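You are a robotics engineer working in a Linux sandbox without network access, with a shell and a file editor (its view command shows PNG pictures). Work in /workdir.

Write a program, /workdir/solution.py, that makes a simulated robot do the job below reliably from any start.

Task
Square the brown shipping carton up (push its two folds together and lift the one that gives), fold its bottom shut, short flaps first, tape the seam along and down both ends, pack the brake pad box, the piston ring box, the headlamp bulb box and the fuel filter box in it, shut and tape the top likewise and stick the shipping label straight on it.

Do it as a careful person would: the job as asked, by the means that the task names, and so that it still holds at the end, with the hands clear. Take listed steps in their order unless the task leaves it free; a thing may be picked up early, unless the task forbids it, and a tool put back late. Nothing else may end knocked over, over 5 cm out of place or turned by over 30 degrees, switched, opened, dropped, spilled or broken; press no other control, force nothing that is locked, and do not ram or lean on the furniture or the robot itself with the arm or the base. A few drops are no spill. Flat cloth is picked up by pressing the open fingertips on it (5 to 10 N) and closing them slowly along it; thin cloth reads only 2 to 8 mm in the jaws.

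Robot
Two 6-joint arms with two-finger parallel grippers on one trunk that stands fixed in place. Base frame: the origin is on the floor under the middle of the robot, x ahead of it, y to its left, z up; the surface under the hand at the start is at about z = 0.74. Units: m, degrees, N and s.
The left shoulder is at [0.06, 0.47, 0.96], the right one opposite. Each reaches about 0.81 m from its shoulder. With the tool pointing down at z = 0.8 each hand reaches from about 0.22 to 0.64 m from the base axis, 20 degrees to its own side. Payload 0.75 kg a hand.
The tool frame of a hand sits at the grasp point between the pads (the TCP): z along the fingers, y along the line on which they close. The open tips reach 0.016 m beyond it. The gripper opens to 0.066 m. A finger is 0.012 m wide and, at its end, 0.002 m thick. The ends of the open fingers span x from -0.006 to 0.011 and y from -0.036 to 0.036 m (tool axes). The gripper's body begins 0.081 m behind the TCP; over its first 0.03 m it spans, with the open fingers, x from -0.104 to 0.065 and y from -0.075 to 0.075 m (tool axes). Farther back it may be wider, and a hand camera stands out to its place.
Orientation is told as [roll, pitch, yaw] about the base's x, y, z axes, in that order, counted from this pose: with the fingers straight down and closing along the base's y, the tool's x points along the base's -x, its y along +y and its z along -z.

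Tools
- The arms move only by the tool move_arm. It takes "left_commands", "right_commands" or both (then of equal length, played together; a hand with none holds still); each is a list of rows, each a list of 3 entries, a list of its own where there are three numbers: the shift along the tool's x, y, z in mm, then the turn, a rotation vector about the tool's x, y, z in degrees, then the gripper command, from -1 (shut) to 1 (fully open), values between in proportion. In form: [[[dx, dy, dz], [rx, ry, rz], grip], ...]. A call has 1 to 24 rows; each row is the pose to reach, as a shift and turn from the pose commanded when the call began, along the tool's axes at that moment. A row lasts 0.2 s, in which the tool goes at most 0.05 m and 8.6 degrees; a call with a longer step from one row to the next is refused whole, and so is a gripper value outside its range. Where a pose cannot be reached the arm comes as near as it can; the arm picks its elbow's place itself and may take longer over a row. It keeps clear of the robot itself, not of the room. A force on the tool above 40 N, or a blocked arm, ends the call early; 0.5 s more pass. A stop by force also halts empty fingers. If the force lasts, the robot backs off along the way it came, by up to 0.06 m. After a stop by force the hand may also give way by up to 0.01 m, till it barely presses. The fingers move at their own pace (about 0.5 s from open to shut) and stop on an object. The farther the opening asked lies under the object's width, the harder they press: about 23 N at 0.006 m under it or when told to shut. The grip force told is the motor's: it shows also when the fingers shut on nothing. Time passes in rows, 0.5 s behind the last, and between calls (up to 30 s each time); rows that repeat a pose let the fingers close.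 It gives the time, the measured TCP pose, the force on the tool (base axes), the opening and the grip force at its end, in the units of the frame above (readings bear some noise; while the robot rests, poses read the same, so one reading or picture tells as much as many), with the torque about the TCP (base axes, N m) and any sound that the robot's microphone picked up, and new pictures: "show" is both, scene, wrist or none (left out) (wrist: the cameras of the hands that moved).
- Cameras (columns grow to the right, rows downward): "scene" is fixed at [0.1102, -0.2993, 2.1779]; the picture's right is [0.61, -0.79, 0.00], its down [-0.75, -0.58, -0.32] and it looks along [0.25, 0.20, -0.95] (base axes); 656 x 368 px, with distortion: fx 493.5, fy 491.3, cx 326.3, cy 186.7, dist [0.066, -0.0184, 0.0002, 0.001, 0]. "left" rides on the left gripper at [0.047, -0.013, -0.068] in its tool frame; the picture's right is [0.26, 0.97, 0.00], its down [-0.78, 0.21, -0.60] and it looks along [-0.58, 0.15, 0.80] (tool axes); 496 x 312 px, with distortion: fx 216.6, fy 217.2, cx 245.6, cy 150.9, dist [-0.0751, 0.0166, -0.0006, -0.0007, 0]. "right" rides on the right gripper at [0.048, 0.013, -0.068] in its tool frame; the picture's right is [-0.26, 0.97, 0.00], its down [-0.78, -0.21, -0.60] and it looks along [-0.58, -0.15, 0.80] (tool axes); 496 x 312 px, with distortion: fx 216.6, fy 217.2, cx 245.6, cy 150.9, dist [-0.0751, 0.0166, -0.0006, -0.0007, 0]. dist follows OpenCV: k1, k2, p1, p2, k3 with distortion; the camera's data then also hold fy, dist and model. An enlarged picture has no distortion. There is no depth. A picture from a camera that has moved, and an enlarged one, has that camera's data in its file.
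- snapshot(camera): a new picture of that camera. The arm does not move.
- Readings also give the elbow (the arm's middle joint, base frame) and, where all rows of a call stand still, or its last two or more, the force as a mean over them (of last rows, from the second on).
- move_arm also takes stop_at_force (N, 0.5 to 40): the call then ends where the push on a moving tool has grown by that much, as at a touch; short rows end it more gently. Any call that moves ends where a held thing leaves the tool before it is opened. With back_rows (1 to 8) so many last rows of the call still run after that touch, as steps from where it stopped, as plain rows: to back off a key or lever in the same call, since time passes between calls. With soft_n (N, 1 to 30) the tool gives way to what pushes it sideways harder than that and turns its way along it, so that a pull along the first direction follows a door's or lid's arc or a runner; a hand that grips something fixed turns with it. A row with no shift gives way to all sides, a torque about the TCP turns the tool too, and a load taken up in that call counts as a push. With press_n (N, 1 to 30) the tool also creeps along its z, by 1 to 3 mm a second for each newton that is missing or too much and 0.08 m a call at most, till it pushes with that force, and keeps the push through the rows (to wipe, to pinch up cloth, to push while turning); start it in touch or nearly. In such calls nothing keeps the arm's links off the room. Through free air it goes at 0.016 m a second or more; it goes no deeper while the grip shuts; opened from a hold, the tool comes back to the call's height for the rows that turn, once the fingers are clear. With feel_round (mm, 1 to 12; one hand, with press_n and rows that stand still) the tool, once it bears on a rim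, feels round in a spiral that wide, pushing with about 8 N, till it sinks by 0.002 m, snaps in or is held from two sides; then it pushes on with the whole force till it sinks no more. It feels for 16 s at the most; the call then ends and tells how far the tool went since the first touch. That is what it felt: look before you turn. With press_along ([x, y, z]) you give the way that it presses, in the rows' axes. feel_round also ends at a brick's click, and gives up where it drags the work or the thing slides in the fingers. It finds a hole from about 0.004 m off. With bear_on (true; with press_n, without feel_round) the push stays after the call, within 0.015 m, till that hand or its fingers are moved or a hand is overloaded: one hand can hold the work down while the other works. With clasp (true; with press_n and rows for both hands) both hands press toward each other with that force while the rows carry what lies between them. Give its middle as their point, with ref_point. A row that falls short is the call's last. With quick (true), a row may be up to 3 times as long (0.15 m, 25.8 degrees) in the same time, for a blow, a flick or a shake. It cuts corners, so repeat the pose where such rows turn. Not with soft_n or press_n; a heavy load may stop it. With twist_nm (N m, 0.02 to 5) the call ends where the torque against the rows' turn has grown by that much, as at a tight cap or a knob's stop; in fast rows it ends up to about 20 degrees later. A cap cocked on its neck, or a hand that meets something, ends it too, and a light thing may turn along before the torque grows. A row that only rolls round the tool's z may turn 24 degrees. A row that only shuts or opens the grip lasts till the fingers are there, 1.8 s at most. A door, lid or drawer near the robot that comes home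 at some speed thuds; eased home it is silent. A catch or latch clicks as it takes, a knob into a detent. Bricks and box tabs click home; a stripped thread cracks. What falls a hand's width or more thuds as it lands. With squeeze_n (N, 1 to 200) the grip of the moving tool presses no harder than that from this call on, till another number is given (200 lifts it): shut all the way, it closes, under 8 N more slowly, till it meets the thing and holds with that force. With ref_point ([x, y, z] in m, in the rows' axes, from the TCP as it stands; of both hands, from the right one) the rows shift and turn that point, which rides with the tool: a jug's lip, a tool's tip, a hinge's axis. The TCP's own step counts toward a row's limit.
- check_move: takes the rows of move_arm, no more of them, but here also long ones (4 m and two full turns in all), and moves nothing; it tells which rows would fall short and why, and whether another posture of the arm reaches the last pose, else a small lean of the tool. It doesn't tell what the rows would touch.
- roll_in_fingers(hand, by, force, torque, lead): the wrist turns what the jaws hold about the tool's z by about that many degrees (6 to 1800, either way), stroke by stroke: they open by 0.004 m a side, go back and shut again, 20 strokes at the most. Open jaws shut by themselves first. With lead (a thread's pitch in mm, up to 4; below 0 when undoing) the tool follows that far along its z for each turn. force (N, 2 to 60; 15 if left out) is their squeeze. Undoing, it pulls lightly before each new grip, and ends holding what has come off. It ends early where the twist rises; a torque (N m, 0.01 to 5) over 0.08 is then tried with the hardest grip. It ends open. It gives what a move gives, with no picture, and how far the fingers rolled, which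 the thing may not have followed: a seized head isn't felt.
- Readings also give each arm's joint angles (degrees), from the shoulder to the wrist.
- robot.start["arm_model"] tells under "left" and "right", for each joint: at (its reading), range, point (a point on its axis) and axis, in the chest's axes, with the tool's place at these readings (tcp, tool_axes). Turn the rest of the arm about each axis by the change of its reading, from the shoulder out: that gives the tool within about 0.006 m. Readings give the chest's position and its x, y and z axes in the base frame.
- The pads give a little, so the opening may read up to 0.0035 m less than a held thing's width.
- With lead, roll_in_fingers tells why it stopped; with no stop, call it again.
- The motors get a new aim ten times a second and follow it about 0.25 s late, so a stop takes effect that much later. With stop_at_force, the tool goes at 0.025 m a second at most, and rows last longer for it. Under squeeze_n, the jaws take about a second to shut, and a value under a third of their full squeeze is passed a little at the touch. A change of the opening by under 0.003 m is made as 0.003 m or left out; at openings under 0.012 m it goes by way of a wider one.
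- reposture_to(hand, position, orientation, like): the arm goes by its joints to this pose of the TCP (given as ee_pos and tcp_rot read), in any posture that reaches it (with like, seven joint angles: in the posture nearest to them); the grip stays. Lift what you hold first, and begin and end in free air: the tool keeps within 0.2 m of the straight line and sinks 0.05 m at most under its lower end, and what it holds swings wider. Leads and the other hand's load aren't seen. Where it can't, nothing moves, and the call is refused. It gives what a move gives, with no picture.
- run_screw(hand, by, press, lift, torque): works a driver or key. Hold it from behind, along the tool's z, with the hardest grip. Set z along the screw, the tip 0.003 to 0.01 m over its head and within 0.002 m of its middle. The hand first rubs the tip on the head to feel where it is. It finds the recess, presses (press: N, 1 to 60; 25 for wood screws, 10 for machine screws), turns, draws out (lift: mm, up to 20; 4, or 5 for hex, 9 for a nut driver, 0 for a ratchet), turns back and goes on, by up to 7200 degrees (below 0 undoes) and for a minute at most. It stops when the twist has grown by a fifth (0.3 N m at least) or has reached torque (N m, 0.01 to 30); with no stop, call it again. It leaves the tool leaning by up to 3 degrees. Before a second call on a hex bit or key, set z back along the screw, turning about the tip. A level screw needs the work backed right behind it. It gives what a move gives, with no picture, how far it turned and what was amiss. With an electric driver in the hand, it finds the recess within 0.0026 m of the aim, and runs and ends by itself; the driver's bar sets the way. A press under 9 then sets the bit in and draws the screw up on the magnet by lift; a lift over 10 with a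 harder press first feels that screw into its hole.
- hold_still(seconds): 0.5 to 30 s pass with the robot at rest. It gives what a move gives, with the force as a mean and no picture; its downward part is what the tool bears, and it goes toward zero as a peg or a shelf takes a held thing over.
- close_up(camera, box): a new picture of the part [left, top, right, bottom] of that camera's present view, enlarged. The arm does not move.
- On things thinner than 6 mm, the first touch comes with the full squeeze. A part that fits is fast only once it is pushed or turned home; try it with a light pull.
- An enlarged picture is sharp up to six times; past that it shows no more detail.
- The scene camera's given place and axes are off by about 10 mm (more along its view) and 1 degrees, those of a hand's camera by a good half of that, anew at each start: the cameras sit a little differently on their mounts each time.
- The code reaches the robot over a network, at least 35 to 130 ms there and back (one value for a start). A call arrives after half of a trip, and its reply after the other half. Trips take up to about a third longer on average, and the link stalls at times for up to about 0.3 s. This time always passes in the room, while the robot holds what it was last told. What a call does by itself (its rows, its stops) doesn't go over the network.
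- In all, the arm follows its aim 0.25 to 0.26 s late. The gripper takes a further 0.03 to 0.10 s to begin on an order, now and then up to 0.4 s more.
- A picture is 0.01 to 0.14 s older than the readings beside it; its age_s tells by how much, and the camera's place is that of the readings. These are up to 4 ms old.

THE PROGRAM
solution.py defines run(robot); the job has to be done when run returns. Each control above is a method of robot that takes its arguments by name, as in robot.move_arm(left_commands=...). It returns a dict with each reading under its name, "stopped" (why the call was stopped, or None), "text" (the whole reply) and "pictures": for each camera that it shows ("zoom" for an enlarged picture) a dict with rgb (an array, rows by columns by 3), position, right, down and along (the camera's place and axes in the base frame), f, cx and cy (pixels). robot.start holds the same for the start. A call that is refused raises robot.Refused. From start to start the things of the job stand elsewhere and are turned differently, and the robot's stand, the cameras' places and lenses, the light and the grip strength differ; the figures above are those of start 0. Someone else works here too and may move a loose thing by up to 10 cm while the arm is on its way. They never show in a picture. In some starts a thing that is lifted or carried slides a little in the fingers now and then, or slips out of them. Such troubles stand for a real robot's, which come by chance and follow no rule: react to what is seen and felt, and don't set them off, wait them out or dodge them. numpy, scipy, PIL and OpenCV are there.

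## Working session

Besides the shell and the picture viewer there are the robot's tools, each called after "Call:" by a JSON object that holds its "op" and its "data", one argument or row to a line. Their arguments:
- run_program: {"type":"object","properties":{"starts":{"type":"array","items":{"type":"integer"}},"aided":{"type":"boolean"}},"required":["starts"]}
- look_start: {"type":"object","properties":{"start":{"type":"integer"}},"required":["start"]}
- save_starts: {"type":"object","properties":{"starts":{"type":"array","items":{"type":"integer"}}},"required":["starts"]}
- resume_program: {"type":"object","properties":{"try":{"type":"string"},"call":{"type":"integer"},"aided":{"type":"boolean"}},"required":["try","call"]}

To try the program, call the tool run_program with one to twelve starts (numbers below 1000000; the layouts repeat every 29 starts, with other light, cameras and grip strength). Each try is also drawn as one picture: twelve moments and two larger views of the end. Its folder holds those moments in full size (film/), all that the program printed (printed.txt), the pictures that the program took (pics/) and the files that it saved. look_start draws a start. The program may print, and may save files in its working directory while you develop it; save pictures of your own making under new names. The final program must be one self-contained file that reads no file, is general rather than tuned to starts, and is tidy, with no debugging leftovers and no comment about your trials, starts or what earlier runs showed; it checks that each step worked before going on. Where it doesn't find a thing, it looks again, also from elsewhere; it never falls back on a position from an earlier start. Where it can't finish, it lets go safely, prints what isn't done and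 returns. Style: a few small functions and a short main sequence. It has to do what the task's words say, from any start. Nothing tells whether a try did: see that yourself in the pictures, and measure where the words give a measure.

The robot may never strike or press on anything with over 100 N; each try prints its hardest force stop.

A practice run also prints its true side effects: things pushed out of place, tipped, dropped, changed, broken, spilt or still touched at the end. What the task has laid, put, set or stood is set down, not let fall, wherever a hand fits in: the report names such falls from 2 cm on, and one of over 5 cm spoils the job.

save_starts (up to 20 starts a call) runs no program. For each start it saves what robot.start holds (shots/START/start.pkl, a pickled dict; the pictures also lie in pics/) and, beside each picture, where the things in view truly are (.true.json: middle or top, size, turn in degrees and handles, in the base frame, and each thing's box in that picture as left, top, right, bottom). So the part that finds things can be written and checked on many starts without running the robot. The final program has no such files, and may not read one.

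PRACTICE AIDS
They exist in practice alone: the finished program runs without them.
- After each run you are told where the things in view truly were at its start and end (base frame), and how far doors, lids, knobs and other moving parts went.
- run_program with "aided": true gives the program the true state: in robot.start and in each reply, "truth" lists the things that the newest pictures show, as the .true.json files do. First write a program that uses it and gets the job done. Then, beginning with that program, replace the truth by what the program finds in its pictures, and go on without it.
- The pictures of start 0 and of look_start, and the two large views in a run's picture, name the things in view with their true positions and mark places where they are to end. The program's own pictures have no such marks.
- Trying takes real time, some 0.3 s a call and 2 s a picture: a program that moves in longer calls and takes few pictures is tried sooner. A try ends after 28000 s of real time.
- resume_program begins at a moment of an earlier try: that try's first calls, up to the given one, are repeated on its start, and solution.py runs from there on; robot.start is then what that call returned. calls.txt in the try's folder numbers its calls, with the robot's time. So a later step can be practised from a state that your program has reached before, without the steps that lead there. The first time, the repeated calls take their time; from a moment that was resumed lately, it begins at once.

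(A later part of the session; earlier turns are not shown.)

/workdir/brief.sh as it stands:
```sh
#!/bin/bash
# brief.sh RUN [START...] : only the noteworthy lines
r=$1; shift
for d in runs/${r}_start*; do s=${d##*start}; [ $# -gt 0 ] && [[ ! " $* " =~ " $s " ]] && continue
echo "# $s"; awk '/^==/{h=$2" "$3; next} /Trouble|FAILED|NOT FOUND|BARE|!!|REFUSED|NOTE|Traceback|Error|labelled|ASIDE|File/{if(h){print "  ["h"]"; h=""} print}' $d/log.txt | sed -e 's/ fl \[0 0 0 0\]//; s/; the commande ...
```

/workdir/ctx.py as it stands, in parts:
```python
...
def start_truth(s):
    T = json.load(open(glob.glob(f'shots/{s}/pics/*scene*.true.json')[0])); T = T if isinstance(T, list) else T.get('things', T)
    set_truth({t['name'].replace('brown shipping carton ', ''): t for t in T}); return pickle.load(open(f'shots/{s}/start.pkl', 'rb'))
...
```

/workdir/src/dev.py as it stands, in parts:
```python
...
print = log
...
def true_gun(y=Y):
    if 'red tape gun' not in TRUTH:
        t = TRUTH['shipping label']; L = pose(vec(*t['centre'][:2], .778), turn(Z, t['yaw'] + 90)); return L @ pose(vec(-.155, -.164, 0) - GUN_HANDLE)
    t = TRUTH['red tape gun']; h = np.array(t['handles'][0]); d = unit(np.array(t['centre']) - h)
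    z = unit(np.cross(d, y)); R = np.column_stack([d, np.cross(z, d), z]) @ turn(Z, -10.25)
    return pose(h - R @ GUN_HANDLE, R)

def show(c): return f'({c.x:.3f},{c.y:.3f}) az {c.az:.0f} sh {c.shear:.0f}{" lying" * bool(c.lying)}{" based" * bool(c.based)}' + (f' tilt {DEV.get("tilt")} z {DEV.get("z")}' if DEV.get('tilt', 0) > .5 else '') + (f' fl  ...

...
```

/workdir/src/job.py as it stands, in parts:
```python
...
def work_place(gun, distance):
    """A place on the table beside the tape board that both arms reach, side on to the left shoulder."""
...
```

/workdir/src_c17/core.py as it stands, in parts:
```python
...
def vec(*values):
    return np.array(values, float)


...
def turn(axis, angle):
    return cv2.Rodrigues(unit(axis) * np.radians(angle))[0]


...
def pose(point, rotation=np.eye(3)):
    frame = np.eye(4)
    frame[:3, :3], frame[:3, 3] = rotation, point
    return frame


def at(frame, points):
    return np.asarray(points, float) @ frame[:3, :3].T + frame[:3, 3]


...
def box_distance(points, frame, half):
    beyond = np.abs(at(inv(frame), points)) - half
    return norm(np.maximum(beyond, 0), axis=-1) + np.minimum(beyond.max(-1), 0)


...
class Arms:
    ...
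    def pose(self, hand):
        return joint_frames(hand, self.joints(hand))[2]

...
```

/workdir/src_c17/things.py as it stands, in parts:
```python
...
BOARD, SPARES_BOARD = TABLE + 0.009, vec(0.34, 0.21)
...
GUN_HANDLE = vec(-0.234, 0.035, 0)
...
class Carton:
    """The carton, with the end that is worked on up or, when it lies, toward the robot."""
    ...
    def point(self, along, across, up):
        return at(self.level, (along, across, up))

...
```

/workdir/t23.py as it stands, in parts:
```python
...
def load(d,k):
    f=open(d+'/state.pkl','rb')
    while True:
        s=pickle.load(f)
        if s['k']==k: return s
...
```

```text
truly, at the end (base frame, m): brown shipping carton middle [0.396, -0.094, 0.792], turned -142.0 degrees; shipping label middle [0.322, 0.003, 0.847], turned 128.0 degrees; brown shipping carton front top flap middle [0.369, -0.06, 0.843], turned to 90.2 degrees (shut 90.0, open 0.0); brown shipping carton left top flap middle [0.402, 0.02, 0.839], turned to 90.5 degrees (shut 90.0, open 0.0); carton leaflet middle [0.718, -0.155, 0.873], turned -96.0 degrees; brown shipping carton back top flap middle [0.31, 0.004, 0.844], turned to 88.6 degrees (shut 90.0, open 0.0); brown shipping carton left wall middle [0.435, 0.048, 0.792], turned to 87.9 degrees (shut 90.0, open 0.0); brown shipping carton right top flap middle [0.277, -0.076, 0.839], turned to 90.3 degrees (shut 90.0, open 0.0); brown shipping carton back wall middle [0.284, 0.038, 0.792], turned to 92.1 degrees (shut 90.0, open 0.0); red tape gun middle [0.445, 0.223, 0.778], turned -1.0 degrees; brown shipping carton right wall middle [0.244, -0.104, 0.792], turned to 87.9 degrees (shut 90.0, open 0.0); brown shipping carton back bottom flap middle [0.31, 0.004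, 0.742], turned to 90.0 degrees (shut 90.0, open 0.0); tape board middle [0.439, 0.291, 0.75], turned -90.0 degrees; label feeder middle [0.525, 0.373, 0.786], turned -90.0 degrees; spares board middle [0.44, -0.504, 0.75], turned 0.0 degrees
truly, parts that move: brown shipping carton left bottom flap turns from 90 (shut) to 0 (open) degrees: 0 at the start, 0 to 152.3 on the way, 89.8 at the end; brown shipping carton left wall turns from 90 (shut) to 0 (open) degrees: 2 at the start, 2 to 135 on the way, 87.9 at the end; brown shipping carton front bottom flap turns from 90 (shut) to 0 (open) degrees: 0 at the start, -45.8 to 90.3 on the way, 90 at the end; brown shipping carton left top flap turns from 90 (shut) to 0 (open) degrees: 0 at the start, 0 to 151.9 on the way, 90.5 at the end; brown shipping carton front top flap turns from 90 (shut) to 0 (open) degrees: 0 at the start, -46 to 90.3 on the way, 90.2 at the end; brown shipping carton back bottom flap turns from 90 (shut) to 0 (open) degrees: 0 at the start, -44.8 to 90.3 on the way, 90 at the end; brown shipping carton back wall turns from 90 (shut) to 0 (open) degrees: 178 at the start, 45 to 178 on the way, 92.1 at the end; brown shipping carton back top flap turns from 90 (shut) to 0 (open) degrees: 0 at the start, -46 to 90.3 on the way, 88.6 at the end

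start 304: the program ran to its end; ended at 1674 s after 1129 calls; force stops 0; side effects: none; picture: runs/179_start304/film.png
truly, at the start (base frame, m): brake pad box middle [0.339, -0.423, 0.764], turned 15.0 degrees; brown shipping carton inside top [0.361, -0.004, 0.828], turned -77.0 degrees; piston ring box middle [0.37, -0.517, 0.76], turned 22.0 degrees; headlamp bulb box middle [0.481, -0.375, 0.769], turned 19.0 degrees; fuel filter box middle [0.513, -0.47, 0.768], turned 17.0 degrees; shipping label middle [0.51, 0.419, 0.824], turned -87.0 degrees; brown shipping carton left bottom flap middle [0.309, 0.019, 0.749], turned to 0.0 degrees (shut 90.0, open 0.0); brown shipping carton left wall middle [0.396, 0.04, 0.749], turned to 2.0 degrees (shut 90.0, open 0.0); brown shipping carton front bottom flap middle [0.313, -0.016, 0.742], turned to 0.0 degrees (shut 90.0, open 0.0); brown shipping carton left top flap middle [0.484, 0.061, 0.749], turned to 0.0 degrees (shut 90.0, open 0.0); brown shipping carton front top flap middle [0.496, 0.028, 0.742], turned to 0.0 degrees (shut 90.0, open 0.0); brown shipping carton back bottom flap middle [0.352, -0.181, 0.752], turned to 0.0 degrees (shut 90.0, open 0.0); brown shipping carton back wall middle [0.444, -0.159, 0.752], turned to 178.0 degrees (shut 90.0, open 0.0); brown shipping carton back top flap middle [0.535, -0.138, 0.752], turned to 0.0 degrees (shut 90.0, open 0.0); spares board middle [0.435, -0.443, 0.75], turned -71.0 degrees; red tape gun middle [0.455, 0.27, 0.778], turned 3.0 degrees
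truly, at the end (base frame, m): brown shipping carton middle [0.433, -0.051, 0.792], turned -136.0 degrees; shipping label middle [0.345, 0.035, 0.845], turned 133.0 degrees; brown shipping carton left top flap middle [0.428, 0.063, 0.839], turned to 90.3 degrees (shut 90.0, open 0.0); brown shipping carton back top flap middle [0.338, 0.038, 0.843], turned to 90.0 degrees (shut 90.0, open 0.0); brown shipping carton front top flap middle [0.403, -0.02, 0.843], turned to 90.2 degrees (shut 90.0, open 0.0); brown shipping carton left wall middle [0.458, 0.094, 0.792], turned to 87.8 degrees (shut 90.0, open 0.0); brown shipping carton back wall middle [0.308, 0.07, 0.792], turned to 92.2 degrees (shut 90.0, open 0.0); brown shipping carton right top flap middle [0.312, -0.044, 0.839], turned to 90.2 degrees (shut 90.0, open 0.0); red tape gun middle [0.462, 0.27, 0.778], turned 3.0 degrees; brown shipping carton back bottom flap middle [0.338, 0.038, 0.742], turned to 90.0 degrees (shut 90.0, open 0.0); tape board middle [0.454, 0.335, 0.75], turned -87.0 degrees; brown shipping carton right wall middle [0.282, -0.075, 0.792], turned to 87.8 degrees (shut 90.0, open 0.0); label feeder middle [0.536, 0.42, 0.786], turned -87.0 degrees
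truly, parts that move: brown shipping carton left bottom flap turns from 90 (shut) to 0 (open) degrees: 0 at the start, 0 to 152.2 on the way, 89.8 at the end; brown shipping carton left wall turns from 90 (shut) to 0 (open) degrees: 2 at the start, 2 to 135 on the way, 87.8 at the end; brown shipping carton front bottom flap turns from 90 (shut) to 0 (open) degrees: 0 at the start, -45.2 to 90.4 on the way, 90 at the end; brown shipping carton left top flap turns from 90 (shut) to 0 (open) degrees: 0 at the start, 0 to 151.7 on the way, 90.3 at the end; brown shipping carton front top flap turns from 90 (shut) to 0 (open) degrees: 0 at the start, -44.7 to 90.3 on the way, 90.2 at the end; brown shipping carton back bottom flap turns from 90 (shut) to 0 (open) degrees: 0 at the start, -42.4 to 90.4 on the way, 90 at the end; brown shipping carton back wall turns from 90 (shut) to 0 (open) degrees: 178 at the start, 45 to 178 on the way, 92.2 at the end; brown shipping carton back top flap turns from 90 (shut) to 0 (open) degrees: 0 at the start, -43.4 to 90.3 on the way, 90 at the end

start 305: the program ran to its end; ended at 1972 s after 1296 calls; force stops 1, the hardest at 40 N; side effects: none; picture: runs/179_start305/film.png
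truly, at the start (base frame, m): brake pad box middle [0.449, -0.461, 0.764], turned -91.0 degrees; brown shipping carton inside top [0.301, -0.066, 0.828], turned -87.0 degrees; piston ring box middle [0.349, -0.467, 0.76], turned -84.0 degrees; headlamp bulb box middle [0.458, -0.611, 0.769], turned -86.0 degrees; fuel filter box middle [0.358, -0.617, 0.768], turned -89.0 degrees; shipping label middle [0.468, 0.368, 0.824], turned -87.0 degrees; brown shipping carton left bottom flap middle [0.254, -0.033, 0.749], turned to 0.0 degrees (shut 90.0, open 0.0); brown shipping carton left wall middle [0.344, -0.029, 0.749], turned to 2.0 degrees (shut 90.0, open 0.0); brown shipping carton front bottom flap middle [0.252, -0.069, 0.742], turned to 0.0 degrees (shut 90.0, open 0.0); brown shipping carton left top flap middle [0.434, -0.025, 0.749], turned to 0.0 degrees (shut 90.0, open 0.0); brown shipping carton front top flap middle [0.439, -0.06, 0.742], turned to 0.0 degrees (shut 90.0, open 0.0); brown shipping carton back bottom flap middle [0.26, -0.238, 0.752], turned to 0.0 degrees (shut 90.0, open 0.0); brown shipping carton back wall middle [0.354, -0.234, 0.752], turned to 178.0 degrees (shut 90.0, open 0.0); brown shipping carton back top flap middle [0.447, -0.229, 0.752], turned to 0.0 degrees (shut 90.0, open 0.0); brown shipping carton right wall middle [0.355, -0.269, 0.745], turned to 2.0 degrees (shut 90.0, open 0.0); red tape gun middle [0.415, 0.218, 0.778], turned 3.0 degrees
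truly, at the end (base frame, m): brown shipping carton middle [0.402, -0.105, 0.792], turned -147.0 degrees; shipping label middle [0.331, -0.001, 0.847], turned 123.0 degrees; brown shipping carton left top flap middle [0.419, 0.007, 0.839], turned to 90.4 degrees (shut 90.0, open 0.0); brown shipping carton back top flap middle [0.326, 0.001, 0.844], turned to 89.0 degrees (shut 90.0, open 0.0); brown shipping carton front top flap middle [0.378, -0.069, 0.843], turned to 90.2 degrees (shut 90.0, open 0.0); brown shipping carton left wall middle [0.455, 0.032, 0.792], turned to 87.9 degrees (shut 90.0, open 0.0); brown shipping carton back wall middle [0.303, 0.037, 0.792], turned to 92.1 degrees (shut 90.0, open 0.0); red tape gun middle [0.415, 0.219, 0.778], turned 3.0 degrees; brown shipping carton right top flap middle [0.285, -0.075, 0.839], turned to 90.3 degrees (shut 90.0, open 0.0); brown shipping carton back bottom flap middle [0.326, 0.001, 0.742], turned to 90.0 degrees (shut 90.0, open 0.0); tape board middle [0.413, 0.283, 0.75], turned -87.0 degrees; brown shipping carton right wall middle [0.25, -0.1, 0.792], turned to 87.9 degrees (shut 90.0, open 0.0); label feeder middle [0.494, 0.369, 0.786], turned -87.0 degrees; carton leaflet middle [0.71, -0.137, 0.873], turned -79.0 degrees
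truly, parts that move: brown shipping carton left bottom flap turns from 90 (shut) to 0 (open) degrees: 0 at the start, 0 to 152.2 on the way, 89.7 at the end; brown shipping carton left wall turns from 90 (shut) to 0 (open) degrees: 2 at the start, 2 to 135 on the way, 87.9 at the end; brown shipping carton front bottom flap turns from 90 (shut) to 0 (open) degrees: 0 at the start, -45.7 to 90.3 on the way, 90 at the end; brown shipping carton left top flap turns from 90 (shut) to 0 (open) degrees: 0 at the start, 0 to 151.9 on the way, 90.4 at the end; brown shipping carton front top flap turns from 90 (shut) to 0 (open) degrees: 0 at the start, -45.8 to 90.3 on the way, 90.2 at the end; brown shipping carton back bottom flap turns from 90 (shut) to 0 (open) degrees: 0 at the start, -43.6 to 90.3 on the way, 90 at the end; brown shipping carton back wall turns from 90 (shut) to 0 (open) degrees: 178 at the start, 45 to 178 on the way, 92.1 at the end; brown shipping carton back top flap turns from 90 (shut) to 0 (open) degrees: 0 at the start, -45 to 90.3 on the way, 89 at the end

start 306: the program ran to its end; ended at 1475 s after 884 calls; force stops 22, the hardest at 44 N; side effects: none; picture: runs/179_start306/film.png
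truly, at the start (base frame, m): brake pad box middle [0.452, -0.417, 0.764], turned 99.0 degrees; brown shipping carton inside top [0.327, 0.12, 0.828], turned -79.0 degrees; piston ring box middle [0.549, -0.393, 0.76], turned 106.0 degrees; headlamp bulb box middle [0.417, -0.271, 0.769], turned 104.0 degrees; fuel filter box middle [0.515, -0.247, 0.768], turned 101.0 degrees; shipping label middle [0.514, 0.558, 0.824], turned -86.0 degrees; brown shipping carton back bottom flap middle [0.311, -0.056, 0.752], turned to 0.0 degrees (shut 90.0, open 0.0); brown shipping carton back wall middle [0.403, -0.039, 0.752], turned to 178.0 degrees (shut 90.0, open 0.0); brown shipping carton left wall middle [0.364, 0.163, 0.749], turned to 2.0 degrees (shut 90.0, open 0.0); brown shipping carton left bottom flap middle [0.276, 0.146, 0.749], turned to 0.0 degrees (shut 90.0, open 0.0); brown shipping carton front bottom flap middle [0.279, 0.111, 0.742], turned to 0.0 degrees (shut 90.0, open 0.0); brown shipping carton left top flap middle [0.453, 0.18, 0.749], turned to 0.0 degrees (shut 90.0, open 0.0); brown shipping carton front top flap middle [0.463, 0.146, 0.742], turned to 0.0 degrees (shut 90.0, open 0.0); brown shipping carton back top flap middle [0.495, -0.021, 0.752], turned to 0.0 degrees (shut 90.0, open 0.0); spares board middle [0.481, -0.322, 0.75], turned 13.0 degrees; red tape gun middle [0.462, 0.408, 0.778], turned 4.0 degrees
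truly, at the end (base frame, m): brown shipping carton middle [0.381, 0.048, 0.915], turned -140.0 degrees; brake pad box middle [0.455, -0.368, 0.764], turned 94.0 degrees; brown shipping carton inside top [0.41, 0.014, 0.829], turned -140.0 degrees; piston ring box middle [0.55, -0.357, 0.76], turned 101.0 degrees; headlamp bulb box middle [0.434, -0.224, 0.769], turned 97.0 degrees; fuel filter box middle [0.528, -0.206, 0.768], turned 96.0 degrees; shipping label middle [0.514, 0.558, 0.824], turned -86.0 degrees; brown shipping carton front bottom flap middle [0.414, 0.009, 0.872], turned to 89.9 degrees (shut 90.0, open 0.0); brown shipping carton left bottom flap middle [0.469, 0.061, 0.83], turned to 89.7 degrees (shut 90.0, open 0.0); brown shipping carton front top flap middle [0.321, 0.119, 0.909], turned to 7.9 degrees (shut 90.0, open 0.0); brown shipping carton back bottom flap middle [0.409, 0.005, 0.785], turned to 89.8 degrees (shut 90.0, open 0.0); brown shipping carton right wall middle [0.286, -0.033, 0.828], turned to 87.8 degrees (shut 90.0, open 0.0); spares board middle [0.491, -0.279, 0.75], turned 7.0 degrees; brown shipping carton left wall middle [0.472, 0.124, 0.828], turned to 87.8 degrees (shut 90.0, open 0.0); brown shipping carton back wall middle [0.376, 0.043, 0.742], turned to 92.2 degrees (shut 90.0, open 0.0); brown shipping carton right top flap middle [0.228, 0.036, 0.829], turned to 1.0 degrees (shut 90.0, open 0.0)
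truly, parts that move: brown shipping carton back bottom flap turns from 90 (shut) to 0 (open) degrees: 0 at the start, -45.1 to 90.3 on the way, 89.8 at the end; brown shipping carton back wall turns from 90 (shut) to 0 (open) degrees: 178 at the start, 48.4 to 178 on the way, 92.2 at the end; brown shipping carton left wall turns from 90 (shut) to 0 (open) degrees: 2 at the start, 2 to 131.6 on the way, 87.8 at the end; brown shipping carton left bottom flap turns from 90 (shut) to 0 (open) degrees: 0 at the start, 0 to 152.4 on the way, 89.7 at the end; brown shipping carton front bottom flap turns from 90 (shut) to 0 (open) degrees: 0 at the start, -46.3 to 90.3 on the way, 89.9 at the end; brown shipping carton left top flap turns from 90 (shut) to 0 (open) degrees: 0 at the start, -4.7 to 0.2 on the way, -0.5 at the end; brown shipping carton front top flap turns from 90 (shut) to 0 (open) degrees: 0 at the start, -23.1 to 32.7 on the way, 7.9 at the end; brown shipping carton back top flap turns from 90 (shut) to 0 (open) degrees: 0 at the start, -14.1 to 35.2 on the way, 13 at the end

start 307: the program ran to its end; ended at 1624 s after 1042 calls; force stops 0; side effects: none; picture: runs/179_start307/film.png
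truly, at the start (base frame, m): brake pad box middle [0.406, -0.43, 0.764], turned 56.0 degrees; brown shipping carton inside top [0.426, 0.155, 0.828], turned -94.0 degrees; piston ring box middle [0.492, -0.48, 0.76], turned 63.0 degrees; headlamp bulb box middle [0.481, -0.3, 0.769], turned 61.0 degrees; fuel filter box middle [0.568, -0.35, 0.768], turned 58.0 degrees; shipping label middle [0.539, 0.524, 0.824], turned -90.0 degrees; brown shipping carton back bottom flap middle [0.364, -0.011, 0.752], turned to 0.0 degrees (shut 90.0, open 0.0); brown shipping carton front bottom flap middle [0.377, 0.159, 0.742], turned to 0.0 degrees (shut 90.0, open 0.0); brown shipping carton left bottom flap middle [0.383, 0.193, 0.749], turned to 0.0 degrees (shut 90.0, open 0.0); brown shipping carton back wall middle [0.458, -0.018, 0.752], turned to 178.0 degrees (shut 90.0, open 0.0); brown shipping carton left wall middle [0.473, 0.187, 0.749], turned to 2.0 degrees (shut 90.0, open 0.0); brown shipping carton back top flap middle [0.551, -0.024, 0.752], turned to 0.0 degrees (shut 90.0, open 0.0); brown shipping carton front top flap middle [0.564, 0.145, 0.742], turned to 0.0 degrees (shut 90.0, open 0.0); brown shipping carton left top flap middle [0.562, 0.18, 0.749], turned to 0.0 degrees (shut 90.0, open 0.0)
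truly, at the end (base frame, m): brown shipping carton middle [0.444, -0.053, 0.792], turned -136.0 degrees; shipping label middle [0.359, 0.039, 0.845], turned 133.0 degrees; brown shipping carton front top flap middle [0.414, -0.022, 0.843], turned to 90.2 degrees (shut 90.0, open 0.0); brown shipping carton left top flap middle [0.439, 0.061, 0.839], turned to 90.5 degrees (shut 90.0, open 0.0); brown shipping carton right top flap middle [0.324, -0.046, 0.839], turned to 90.2 degrees (shut 90.0, open 0.0); brown shipping carton back top flap middle [0.349, 0.037, 0.843], turned to 90.1 degrees (shut 90.0, open 0.0); brown shipping carton left wall middle [0.469, 0.092, 0.792], turned to 87.8 degrees (shut 90.0, open 0.0); brown shipping carton right wall middle [0.293, -0.077, 0.792], turned to 87.8 degrees (shut 90.0, open 0.0); brown shipping carton back wall middle [0.319, 0.068, 0.792], turned to 92.2 degrees (shut 90.0, open 0.0)
truly, parts that move: brown shipping carton back bottom flap turns from 90 (shut) to 0 (open) degrees: 0 at the start, -44.8 to 90.3 on the way, 90 at the end; brown shipping carton front bottom flap turns from 90 (shut) to 0 (open) degrees: 0 at the start, -44.2 to 90.3 on the way, 90 at the end; brown shipping carton left bottom flap turns from 90 (shut) to 0 (open) degrees: 0 at the start, 0 to 152.3 on the way, 89.8 at the end; brown shipping carton back wall turns from 90 (shut) to 0 (open) degrees: 178 at the start, 45 to 178 on the way, 92.2 at the end; brown shipping carton left wall turns from 90 (shut) to 0 (open) degrees: 2 at the start, 2 to 135 on the way, 87.8 at the end; brown shipping carton back top flap turns from 90 (shut) to 0 (open) degrees: 0 at the start, -45.6 to 90.3 on the way, 90.1 at the end; brown shipping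 carton front top flap turns from 90 (shut) to 0 (open) degrees: 0 at the start, -45.6 to 90.3 on the way, 90.2 at the end; brown shipping carton left top flap turns from 90 (shut) to 0 (open) degrees: 0 at the start, 0 to 151.7 on the way, 90.5 at the end
```

```bash
cd /workdir; ./brief.sh 179 298 299 300 301 302 303 304 305 307 | grep -v "labelled False\|put_label_on"; grep -h "shut merits" runs/179*/log.txt | tr '\n' ';' | sed 's/ *shut merits//g'; echo; cat runs/179_start306/log.txt | sed -e 's/; the commanded pose is now the measured one//; s/(the readings are from after the stop)//; s/  */ /g' | cut -c1-170
```

```text
# 298
 [5 shut_and_tape]
 held [7 2 -10] ASIDE-13 f8 [8 1 -6] f5.5 [6 7 -2] ASIDE-13 f5 [6 9 -7] f5.5
 BARE tape [51 51 52 51 50 48] [43 42 2] [58 59 59 60 57 58] [2 47 49]
 held [7 0 -2] ASIDE-4 f8.5 [7 14 4] f5.5
 labelled True LABEL [4 40 53] yaw -1 tilt 0
# 299
 [1 square_up]
 112 (0.427,0.003) az 101 sh 80 lying fl [1 2 -1 0] m 36 !! TRUE (0.423,-0.014) az 101 sh 90 lying
 labelled True LABEL [0 37 53] yaw -0 tilt 0
# 300
 labelled True LABEL [4 34 53] yaw -1 tilt 0
# 301
 labelled True LABEL [1 37 53] yaw 1 tilt 0
# 302
 labelled True LABEL [7 37 52] yaw -2 tilt 0
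# 303
 [5 shut_and_tape]
 held [2 3 24] ASIDE+19 f5 [4 2 22] ASIDE+19 f7 [1 9 18] f5 [-1 -2 10] f5.5
 [11 shut_and_tape]
 held [3 0 6] f8 [4 4 0] f7 [0 6 0] f5 [-3 3 -14] ASIDE-13 f5.5
 BARE tape [39 37 34 34 38 41] [50 47 49] [58 59 60 60 60 58] [3 52 37]
 BARE tape [38 36 33 33 37 42] [51 47 47] [57 56 59 60 60 58] [3 51 48]
 labelled True LABEL [5 35 54] yaw -0 tilt 1
# 304
 [5 shut_and_tape]
 held [3 -1 23] ASIDE+19 f5 [3 1 21] ASIDE+19 f7 [2 16 17] f5 [1 4 19] f7
 BARE tape [37 42 38 34 31 27] [42 41 40] [1 2 1 1 1 26] [64 58 57]
 labelled True LABEL [-1 36 52] yaw -1 tilt 0
# 305
 [5 shut_and_tape]
T: shut and tape the carton: the tape did not take
 BARE tape [43 41 39 36 35 32] [45 45 46] [58 59 60 61 61 60] [1 2 57]
 held [-1 -3 20] ASIDE+9 f7
 [11 shut_and_tape]
 NOTE 1130 stopped in row 3 (left hand): the force on the tool passed its limit at 40 N (the readings are from after the stop)
T: shut and tape the carton: the tape did not take
 BARE tape [39 37 35 30 25 23] [52 48 47] [59 59 60 60 60 60] [2 3 32]
 NOTE give lay_tape left 62
 held [2 0 -5] ASIDE+27 f8.5
 NOTE 1290 left hand out of reach, approached as far as the arm can: row 13 (row 13: joint 5 at its end (1 is at the shoulder); short by 0.016 m and 1
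 labelled True LABEL [0 39 54] yaw 0 tilt 1
# 307
 [1 square_up]
T: square the carton up: a fingertip slipped off its fold
 labelled True LABEL [6 38 52] yaw -1 tilt 0
 [17, 19] -1.4 height 6 F 22.6; [15, 19] -1.5 height 5 F 20.1; [11, 19] -1.4 height 6 F 22.6; [14, 20] -1.6 height 5 F 19.8; [10, 9] -1.7 height 5 F 19.4; [20, 17] 7.7 height 5 F 20.2; [10, 9] -1.7 height 9 F 22.7; [14, 12] -1.1 height 8 F 23.3; [12, 21] -1.7 height 7 F 22.8; [15, 20] -1.6 height 6 F 22.5; [12, 19] -1.9 height 6 F 19.1; [13, 19] -1.4 height 6 F 20.8; [18, 22] -1.1 height 5 F 20.5; [22, 23] -1.7 height 5 F 20.7; [8, 8] -1.9 height 6 F 19.2; [12, 11] -1.4 height 6 F 19.0; [18, 13] -1.6 height 6 F 21.5; [15, 23] -1.7 height 4 F 20.0; [16, 28] -1.3 height 5 F 22.2; [18, 23] -1.6 height 5 F 20.9;
== 0 survey 0 t=0
 4 (0.377,0.059) az 102 sh 2 lying fl [0 0 0 0] m 27 
 touch l 9.9 F10
 touch r 6.0 F8
 70 tape gun [368 386] 5 m 28 err [-2 2 0] 1
 72 spares board [ 483 -318] 104 m 31 err [ 2 4 -1] 1
 offsets [ 0.1 -0.2 0.1 -0.8 0.6 -2.3] [-1.3 -0.5 0.1 5.4 -0.8 0.4]
== 1 square_up 72 t=179
 74 (0.386,0.048) az 100 sh 1 lying fl [0 0 0 0] m 31 
 touch l 3.1 F2 r 22.5 F35
 NOTE 84 stopped in row 6 (right hand): the force on the tool passed its limit at 40 N 
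 NOTE 92 stopped in row 6 (right hand): the force on the tool passed its limit at 40 N 
 touch l 2.2 F3 r 10.1 F28
 touch l 1.9 F3 r 10.6 F33
 NOTE 101 stopped in row 4 (right hand): the force on the tool passed its limit at 40 N 
 touch l 2.3 F1 r 10.3 F35
 NOTE 109 stopped in row 2 (right hand): the force on the tool passed its limit at 40 N 
 touch l 2.6 F0 r 10.4 F34
Trouble in trying to square the carton up: the folds did not give
 130 (0.386,0.059) az 101 sh 1 lying fl [0 0 0 0] m 33 
 touch l 2.0 F19 r 10.0 F34
 NOTE 140 stopped in row 3 (right hand): the force on the tool passed its limit at 40 N 
 touch l 2.1 F0 r 10.7 F35
 NOTE 149 stopped in row 2 (right hand): the force on the tool passed its limit at 40 N 
 touch l 2.1 F2 r 10.1 F33
 touch l 2.1 F1 r 9.9 F32
 NOTE 164 stopped in row 4 (right hand): the force on the tool passed its limit at 40 N 
 touch l 2.1 F1 r 10.2 F33
 NOTE 175 stopped in row 7 (right hand): the arm was blocked (hand on something outside)
Trouble in trying to square the carton up: stopped in row 7 (right hand): the arm was blocked (hand on something outside)
 touch l 1.5 F18 r 10.1 F34
 NOTE 194 stopped in row 6 (right hand): the force on the tool passed its limit at 40 N 
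 touch l 1.9 F0 r 10.7 F35
 touch l 1.6 F1 r 10.4 F32
 touch l 2.2 F1 r 10.9 F34
 touch l 2.2 F0 r 10.0 F33
 NOTE 219 stopped in row 5 (right hand): the force on the tool passed its limit at 40 N 
 NOTE 223 stopped in row 6 (right hand): the arm was blocked (hand on something outside)
Trouble in trying to square the carton up: stopped in row 6 (right hand): the arm was blocked (hand on something outside)
 232 (0.394,0.063) az 100 sh 1 lying fl [0 0 0 0] m 32 
 touch l 1.4 F19 r 10.3 F32
 NOTE 240 stopped in row 6 (right hand): the force on the tool passed its limit at 40 N 
 touch l 2.3 F-1 r 10.5 F33
 NOTE 248 stopped in row 3 (right hand): the force on the tool passed its limit at 40 N 
 touch l 2.1 F0 r 10.9 F30
 touch l 2.0 F-0 r 10.1 F29
 touch l 2.0 F0 r 10.3 F32
Trouble in trying to square the carton up: the folds did not give
 277 (0.401,0.074) az 99 sh 1 lying fl [ 0 0 -1 0] m 32 
 NOTE 286 stopped in row 5 (right hand): the force on the tool passed its limit at 44 N 
 touch l 1.9 F5 r 9.9 F26
 touch l 1.9 F5 r 10.7 F34
 NOTE 294 stopped in row 3 (right hand): the force on the tool passed its limit at 40 N 
 touch l 2.1 F0 r 10.5 F32
 NOTE 303 stopped in row 6 (right hand): the force on the tool passed its limit at 40 N 
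 touch l 2.1 F0 r 10.3 F32
 touch l 2.1 F1 r 10.1 F33
 NOTE 317 stopped in row 5 (right hand): the force on the tool passed its limit at 40 N 
 NOTE 321 stopped in row 7 (right hand): the arm was blocked (hand on something outside)
Trouble in trying to square the carton up: stopped in row 7 (right hand): the arm was blocked (hand on something outside)
 330 (0.410,0.082) az 99 sh 1 lying fl [ 0 0 -1 0] m 32 
 touch l 1.5 F15 r 9.8 F31
 NOTE 340 stopped in row 6 (right hand): the force on the tool passed its limit at 40 N 
 touch l 1.8 F0 r 10.8 F32
 touch l 1.5 F-0 r 10.7 F31
 touch l 2.1 F0 r 10.1 F32
 NOTE 360 stopped in row 6 (right hand): the force on the tool passed its limit at 40 N 
 touch l 2.2 F-0 r 10.0 F31
 NOTE 371 stopped in row 6 (right hand): the arm was blocked (hand on something outside)
Trouble in trying to square the carton up: stopped in row 6 (right hand): the arm was blocked (hand on something outside)
 NOTE 389 stopped in row 6 (right hand): the force on the tool passed its limit at 40 N 
 touch l 1.4 F9 r 10.4 F28
 touch l 1.5 F9 r 10.9 F33
 NOTE 398 stopped in row 6 (right hand): the force on the tool passed its limit at 40 N 
 touch l 2.3 F1 r 10.6 F33
 touch l 2.0 F2 r 10.1 F30
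 NOTE 412 stopped in row 6 (right hand): the force on the tool passed its limit at 40 N 
 NOTE 419 stopped in row 8 (right hand): the force on the tool passed its limit at 40 N 
 touch l 2.2 F7 r 10.2 F25
Trouble in trying to square the carton up: the folds did not give
 433 (0.417,0.089) az 99 sh 7 lying fl [0 0 0 0] m 32 
 touch l 1.4 F25
 NOTE 452 stopped in row 5 (left hand): the force on the tool passed its limit at 40 N 
 464 (0.424,0.066) az 95 sh 72 lying fl [ 1 6 -2 0] m 35 !! TRUE (0.425,0.046) az 94 sh 82 lying fl [0 0 0 1]
 wrist (0.424,0.054) az 95 sh 82 lying fl [2 4 1 1] 
== 2 stand_up 469 t=849
 472 (0.424,0.049) az 95 sh 84 lying fl [ 2 3 -7 5] m 37 
 491 (0.367,0.083) az 61 sh 73 fl [ 3 -1 -2 3] m 44 gauge [0. 3. 0.]
== 3 spread 491 t=881
 514 (0.379,0.061) az 47 sh 93 fl [ 3 -1 -24 -26] m 59 
== 4 fold_short_flaps 514 t=926
 542 (0.372,0.064) az 51 sh 88 fl [104 -1 -25 -25] m 61 !! TRUE (0.373,0.060) az 51 sh 88 fl [ 66 0 -24 -24]
 544 (0.372,0.064) az 51 sh 88 fl [104 -1 -25 -25] m 62 !! TRUE (0.373,0.060) az 51 sh 88 fl [ 66 0 -24 -24]
 568 (0.374,0.068) az 50 sh 88 fl [ 68 67 -25 -25] m 53 
 594 (0.374,0.067) az 50 sh 88 fl [ 99 103 -24 -25] m 54 
== 5 shut_and_tape 594 t=1044
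 shut merits [15, 23] -1.7 height 4 F 20.0
 held [ 0 1 18] f5 [ 1 1 14] f5.5 [ 1 10 15] f5 [-1 5 14] f5.5
 768 (0.376,0.067) az 49 sh 88 m 40 
 tape [50 50 49 49 47 43] [45 46 46] [58 60 60 61 60 59] [56 56 54]
== 6 tip_over 779 t=1291
 812 (0.440,0.061) az 89 sh 92 lying based fl [3 1 0 0] m 41 
== 7 stand_up 812 t=1340
 831 (0.409,-0.030) az 53 sh 91 based fl [ 7 -10 5 -11] m 13 !! TRUE (0.405,-0.027) az 51 sh 92 based tilt 5.2 z 0.805 fl [-1 0 -1 1]
== 8 spread 831 t=1371
 834 (0.409,-0.030) az 52 sh 92 based fl [ 9 -9 5 -12] m 25 !! TRUE (0.405,-0.027) az 51 sh 92 based tilt 5.1 z 0.805 fl [ 9 0 -1 1]
Trouble in trying to put the carton in place with its long flaps spread: a long flap is not between the fingers
 854 (0.344,0.078) az 38 sh 90 based fl [ 7 -10 16 -21] m 13 !! TRUE (0.360,0.074) az 38 sh 92 lying based tilt 3.2 z 0.831 fl [ 1 -1 -23 13]
Trouble in trying to put the carton in place with its long flaps spread: the carton was moved
 866 (0.344,0.100) az 39 sh 90 based fl [ 8 -2 14 -20] m 23 !! TRUE (0.357,0.085) az 38 sh 92 lying based fl [ 1 -1 -23 13]
Trouble in trying to put the carton in place with its long flaps spread: a long flap is not between the fingers
 884 (0.359,0.069) az 41 sh 90 based fl [ 7 -3 7 -15] m 17 !! TRUE (0.379,0.046) az 40 sh 92 lying based fl [ 1 -1 8 13]
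FAILED could not put the carton in place with its long flaps spread
== end call 884 t 1473.0
```

View /workdir/runs/179_start306/film.png

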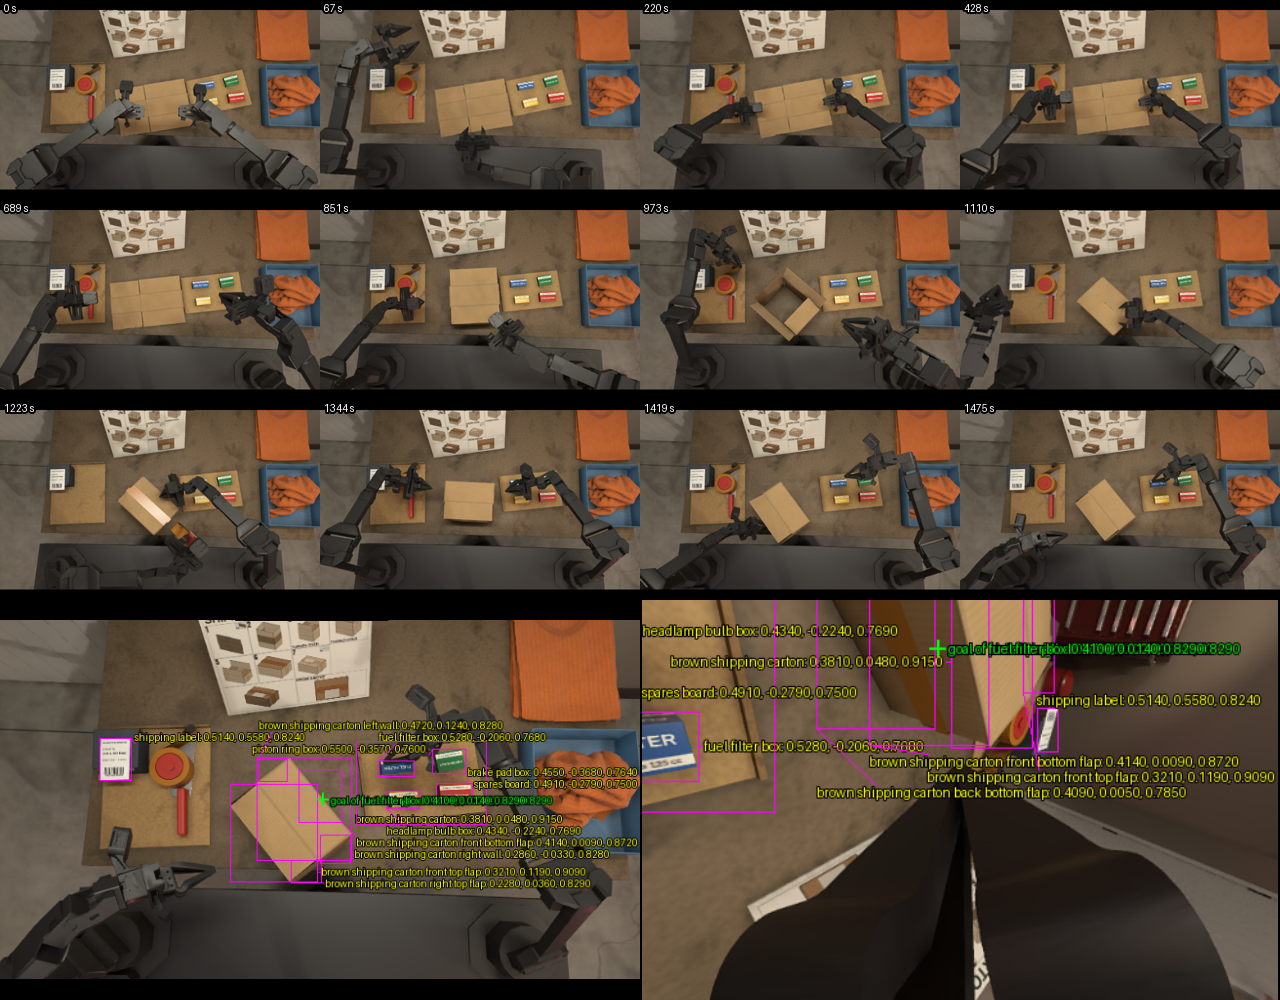

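```bash
cd /workdir && cat > t27.py <<'E'
exec(open('ctx.py').read())
for s in range(29):
    start_truth(s); gun=true_gun(); t=None
    for f in glob.glob(f'shots/{s}/pics/*.true.json'):
        T=json.load(open(f)); T=T if isinstance(T,list) else T.get('things',T)
        t=next((x for x in T if x['name']=='spares board'),t)
    if not t: print(s,'no board'); continue
    b=(pose(t['centre'],turn(Z,t['yaw']+90)),vec(*SPARES_BOARD/2,.05)); out=[]
    for d in (.52,.555):
        c=Carton(**work_place(gun,d)); P=np.array([c.point(a,k,0) for a in np.linspace(-.124,.124,9) for k in (-.089,.089)]); P[:,2]=.75
        out.append((show(c)[:22],round(1000*np.min([norm(np.maximum(abs(at(inv(b[0]),p))[:2]-b[1][:2],0)) for p in P]))))
    y=at(gun,GUN_HANDLE)[1]-.32; P=np.array([(x,y-.124,.75) for x in np.linspace(.3,.5,9)])
    print(s,out,'lying',round(1000*box_distance(P,*b).min()))
E
python3 t27.py; sed -n '/== 5/,/== 6/p;/== 11/,$p' runs/179_start305/log.txt | cut -c1-180
```

```text
0 [('(0.378,0.058) az 47 sh', 155), ('(0.383,0.018) az 45 sh', 116)] lying 157
1 [('(0.380,0.059) az 47 sh', 129), ('(0.380,0.019) az 44 sh', 93)] lying 119
2 [('(0.380,0.058) az 47 sh', 198), ('(0.380,0.018) az 44 sh', 158)] lying 146
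3 [('(0.345,0.020) az 41 sh', 229), ('(0.380,0.015) az 44 sh', 216)] lying 162
4 [('(0.380,0.058) az 47 sh', 188), ('(0.380,0.018) az 44 sh', 150)] lying 121
5 [('(0.380,0.058) az 47 sh', 145), ('(0.380,0.018) az 44 sh', 107)] lying 80
6 [('(0.372,0.024) az 44 sh', 210), ('(0.377,0.014) az 44 sh', 200)] lying 120
7 [('(0.358,0.013) az 42 sh', 170), ('(0.378,0.013) az 44 sh', 170)] lying 110
8 [('(0.408,0.062) az 49 sh', 186), ('(0.408,0.037) az 48 sh', 162)] lying 174
9 [('(0.380,0.058) az 47 sh', 265), ('(0.380,0.018) az 44 sh', 234)] lying 162
10 [('(0.345,0.014) az 41 sh', 145), ('(0.380,0.014) az 44 sh', 144)] lying 85
11 no board
12 [('(0.380,0.059) az 47 sh', 147), ('(0.380,0.019) az 44 sh', 107)] lying 131
13 [('(0.345,-0.026) az 39 s', 164), ('(0.345,-0.026) az 39 s', 164)] lying 99
14 [('(0.345,0.014) az 41 sh', 227), ('(0.380,0.014) az 44 sh', 212)] lying 108
15 [('(0.345,-0.040) az 38 s', 197), ('(0.345,-0.040) az 38 s', 197)] lying 125
16 [('(0.378,0.059) az 47 sh', 82), ('(0.383,0.019) az 45 sh', 44)] lying 81
17 [('(0.382,0.060) az 47 sh', 152), ('(0.377,0.015) az 44 sh', 128)] lying 98
18 [('(0.345,0.009) az 41 sh', 181), ('(0.370,0.009) az 43 sh', 169)] lying 104
19 [('(0.345,0.023) az 42 sh', 270), ('(0.380,0.018) az 44 sh', 255)] lying 172
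20 [('(0.378,0.058) az 47 sh', 147), ('(0.383,0.018) az 45 sh', 108)] lying 104
21 [('(0.358,0.025) az 43 sh', 260), ('(0.378,0.015) az 44 sh', 250)] lying 201
22 [('(0.380,0.061) az 47 sh', 32), ('(0.380,0.016) az 44 sh', 0)] lying 89
23 [('(0.380,0.062) az 47 sh', 74), ('(0.380,0.017) az 44 sh', 30)] lying 109
24 [('(0.345,0.023) az 42 sh', 280), ('(0.380,0.018) az 44 sh', 260)] lying 198
25 no board
26 no board
27 no board
28 no board
== 5 shut_and_tape 243 t=462
   shut merits [8, 8] -1.9 height 6 F 19.2
   held 
Trouble in trying to shut and tape the carton: the tape did not take
  350 (0.342,-0.038) az 40 sh 88 fl [90 92 55 55] m 48 
   shut merits [12, 11] -1.4 height 6 F 19.0
   held  [-2 -1 23] f5 [-1  1 23] f7 [-3  4 15] f5 [-2 -2  2] f7
  516 (0.342,-0.039) az 40 sh 88 m 30 
   BARE tape [43 41 39 36 35 32] [45 45 46] [58 59 60 61 61 60] [ 1  2 57]
  535 tape gun [333 204] 2 m 30 err [-1  3  0] 1
   held  [-1 -3 20] ASIDE+9 f7
   tape [41 40 38 36 33 29] [46 45 46] [58 60 61 61 60 60] [64 64 62]
== 6 tip_over 615 t=984
== 11 shut_and_tape 962 t=1493
   shut merits [18, 13] -1.6 height 6 F 21.5
  1003 tape gun [331 195] 5 m 28 err [-1  2  0] 1
   NOTE 1130 stopped in row 3 (left hand): the force on the tool passed its limit at 40 N (the readings are from after the stop); the commanded pose is now the measured one
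   held  [ 1 -1 10] f5 [3 0 4] f7 [-1  4  0] f8
Trouble in trying to shut and tape the carton: the tape did not take
  1146 (0.340,-0.037) az 37 sh 92 based m 35 
   BARE tape [39 37 35 30 25 23] [52 48 47] [59 59 60 60 60 60] [ 2  3 32]
  1166 tape gun [318 199] 4 m 28 err [-2  3  0] 1
   NOTE give lay_tape left 62
   held  [ 2  0 -5] ASIDE+27 f8.5
  1234 (0.354,-0.026) az 33 sh 92 based m 35 
   tape [32 32 30 27 23 28] [48 43 46] [60 61 61 61 61 60] [61 61 54]
== 12 put_label_on 1245 t=1885
   labelled False LABEL [312 273  31] yaw -30 tilt 0
  1252 label [462 370] 4 m 31 err [-6  2  0] 1
  1258 label [464 376] 4 m 14 err [-4  8  0] 1
   NOTE 1290 left hand out of reach, approached as far as the arm can: row 13 (row 13: joint 5 at its end (1 is at the shoulder); short by 0.016 m and 1.0 degrees)
   labelled True LABEL [ 0 39 54] yaw 0 tilt 1
== end call 1296 t 1968.6
```

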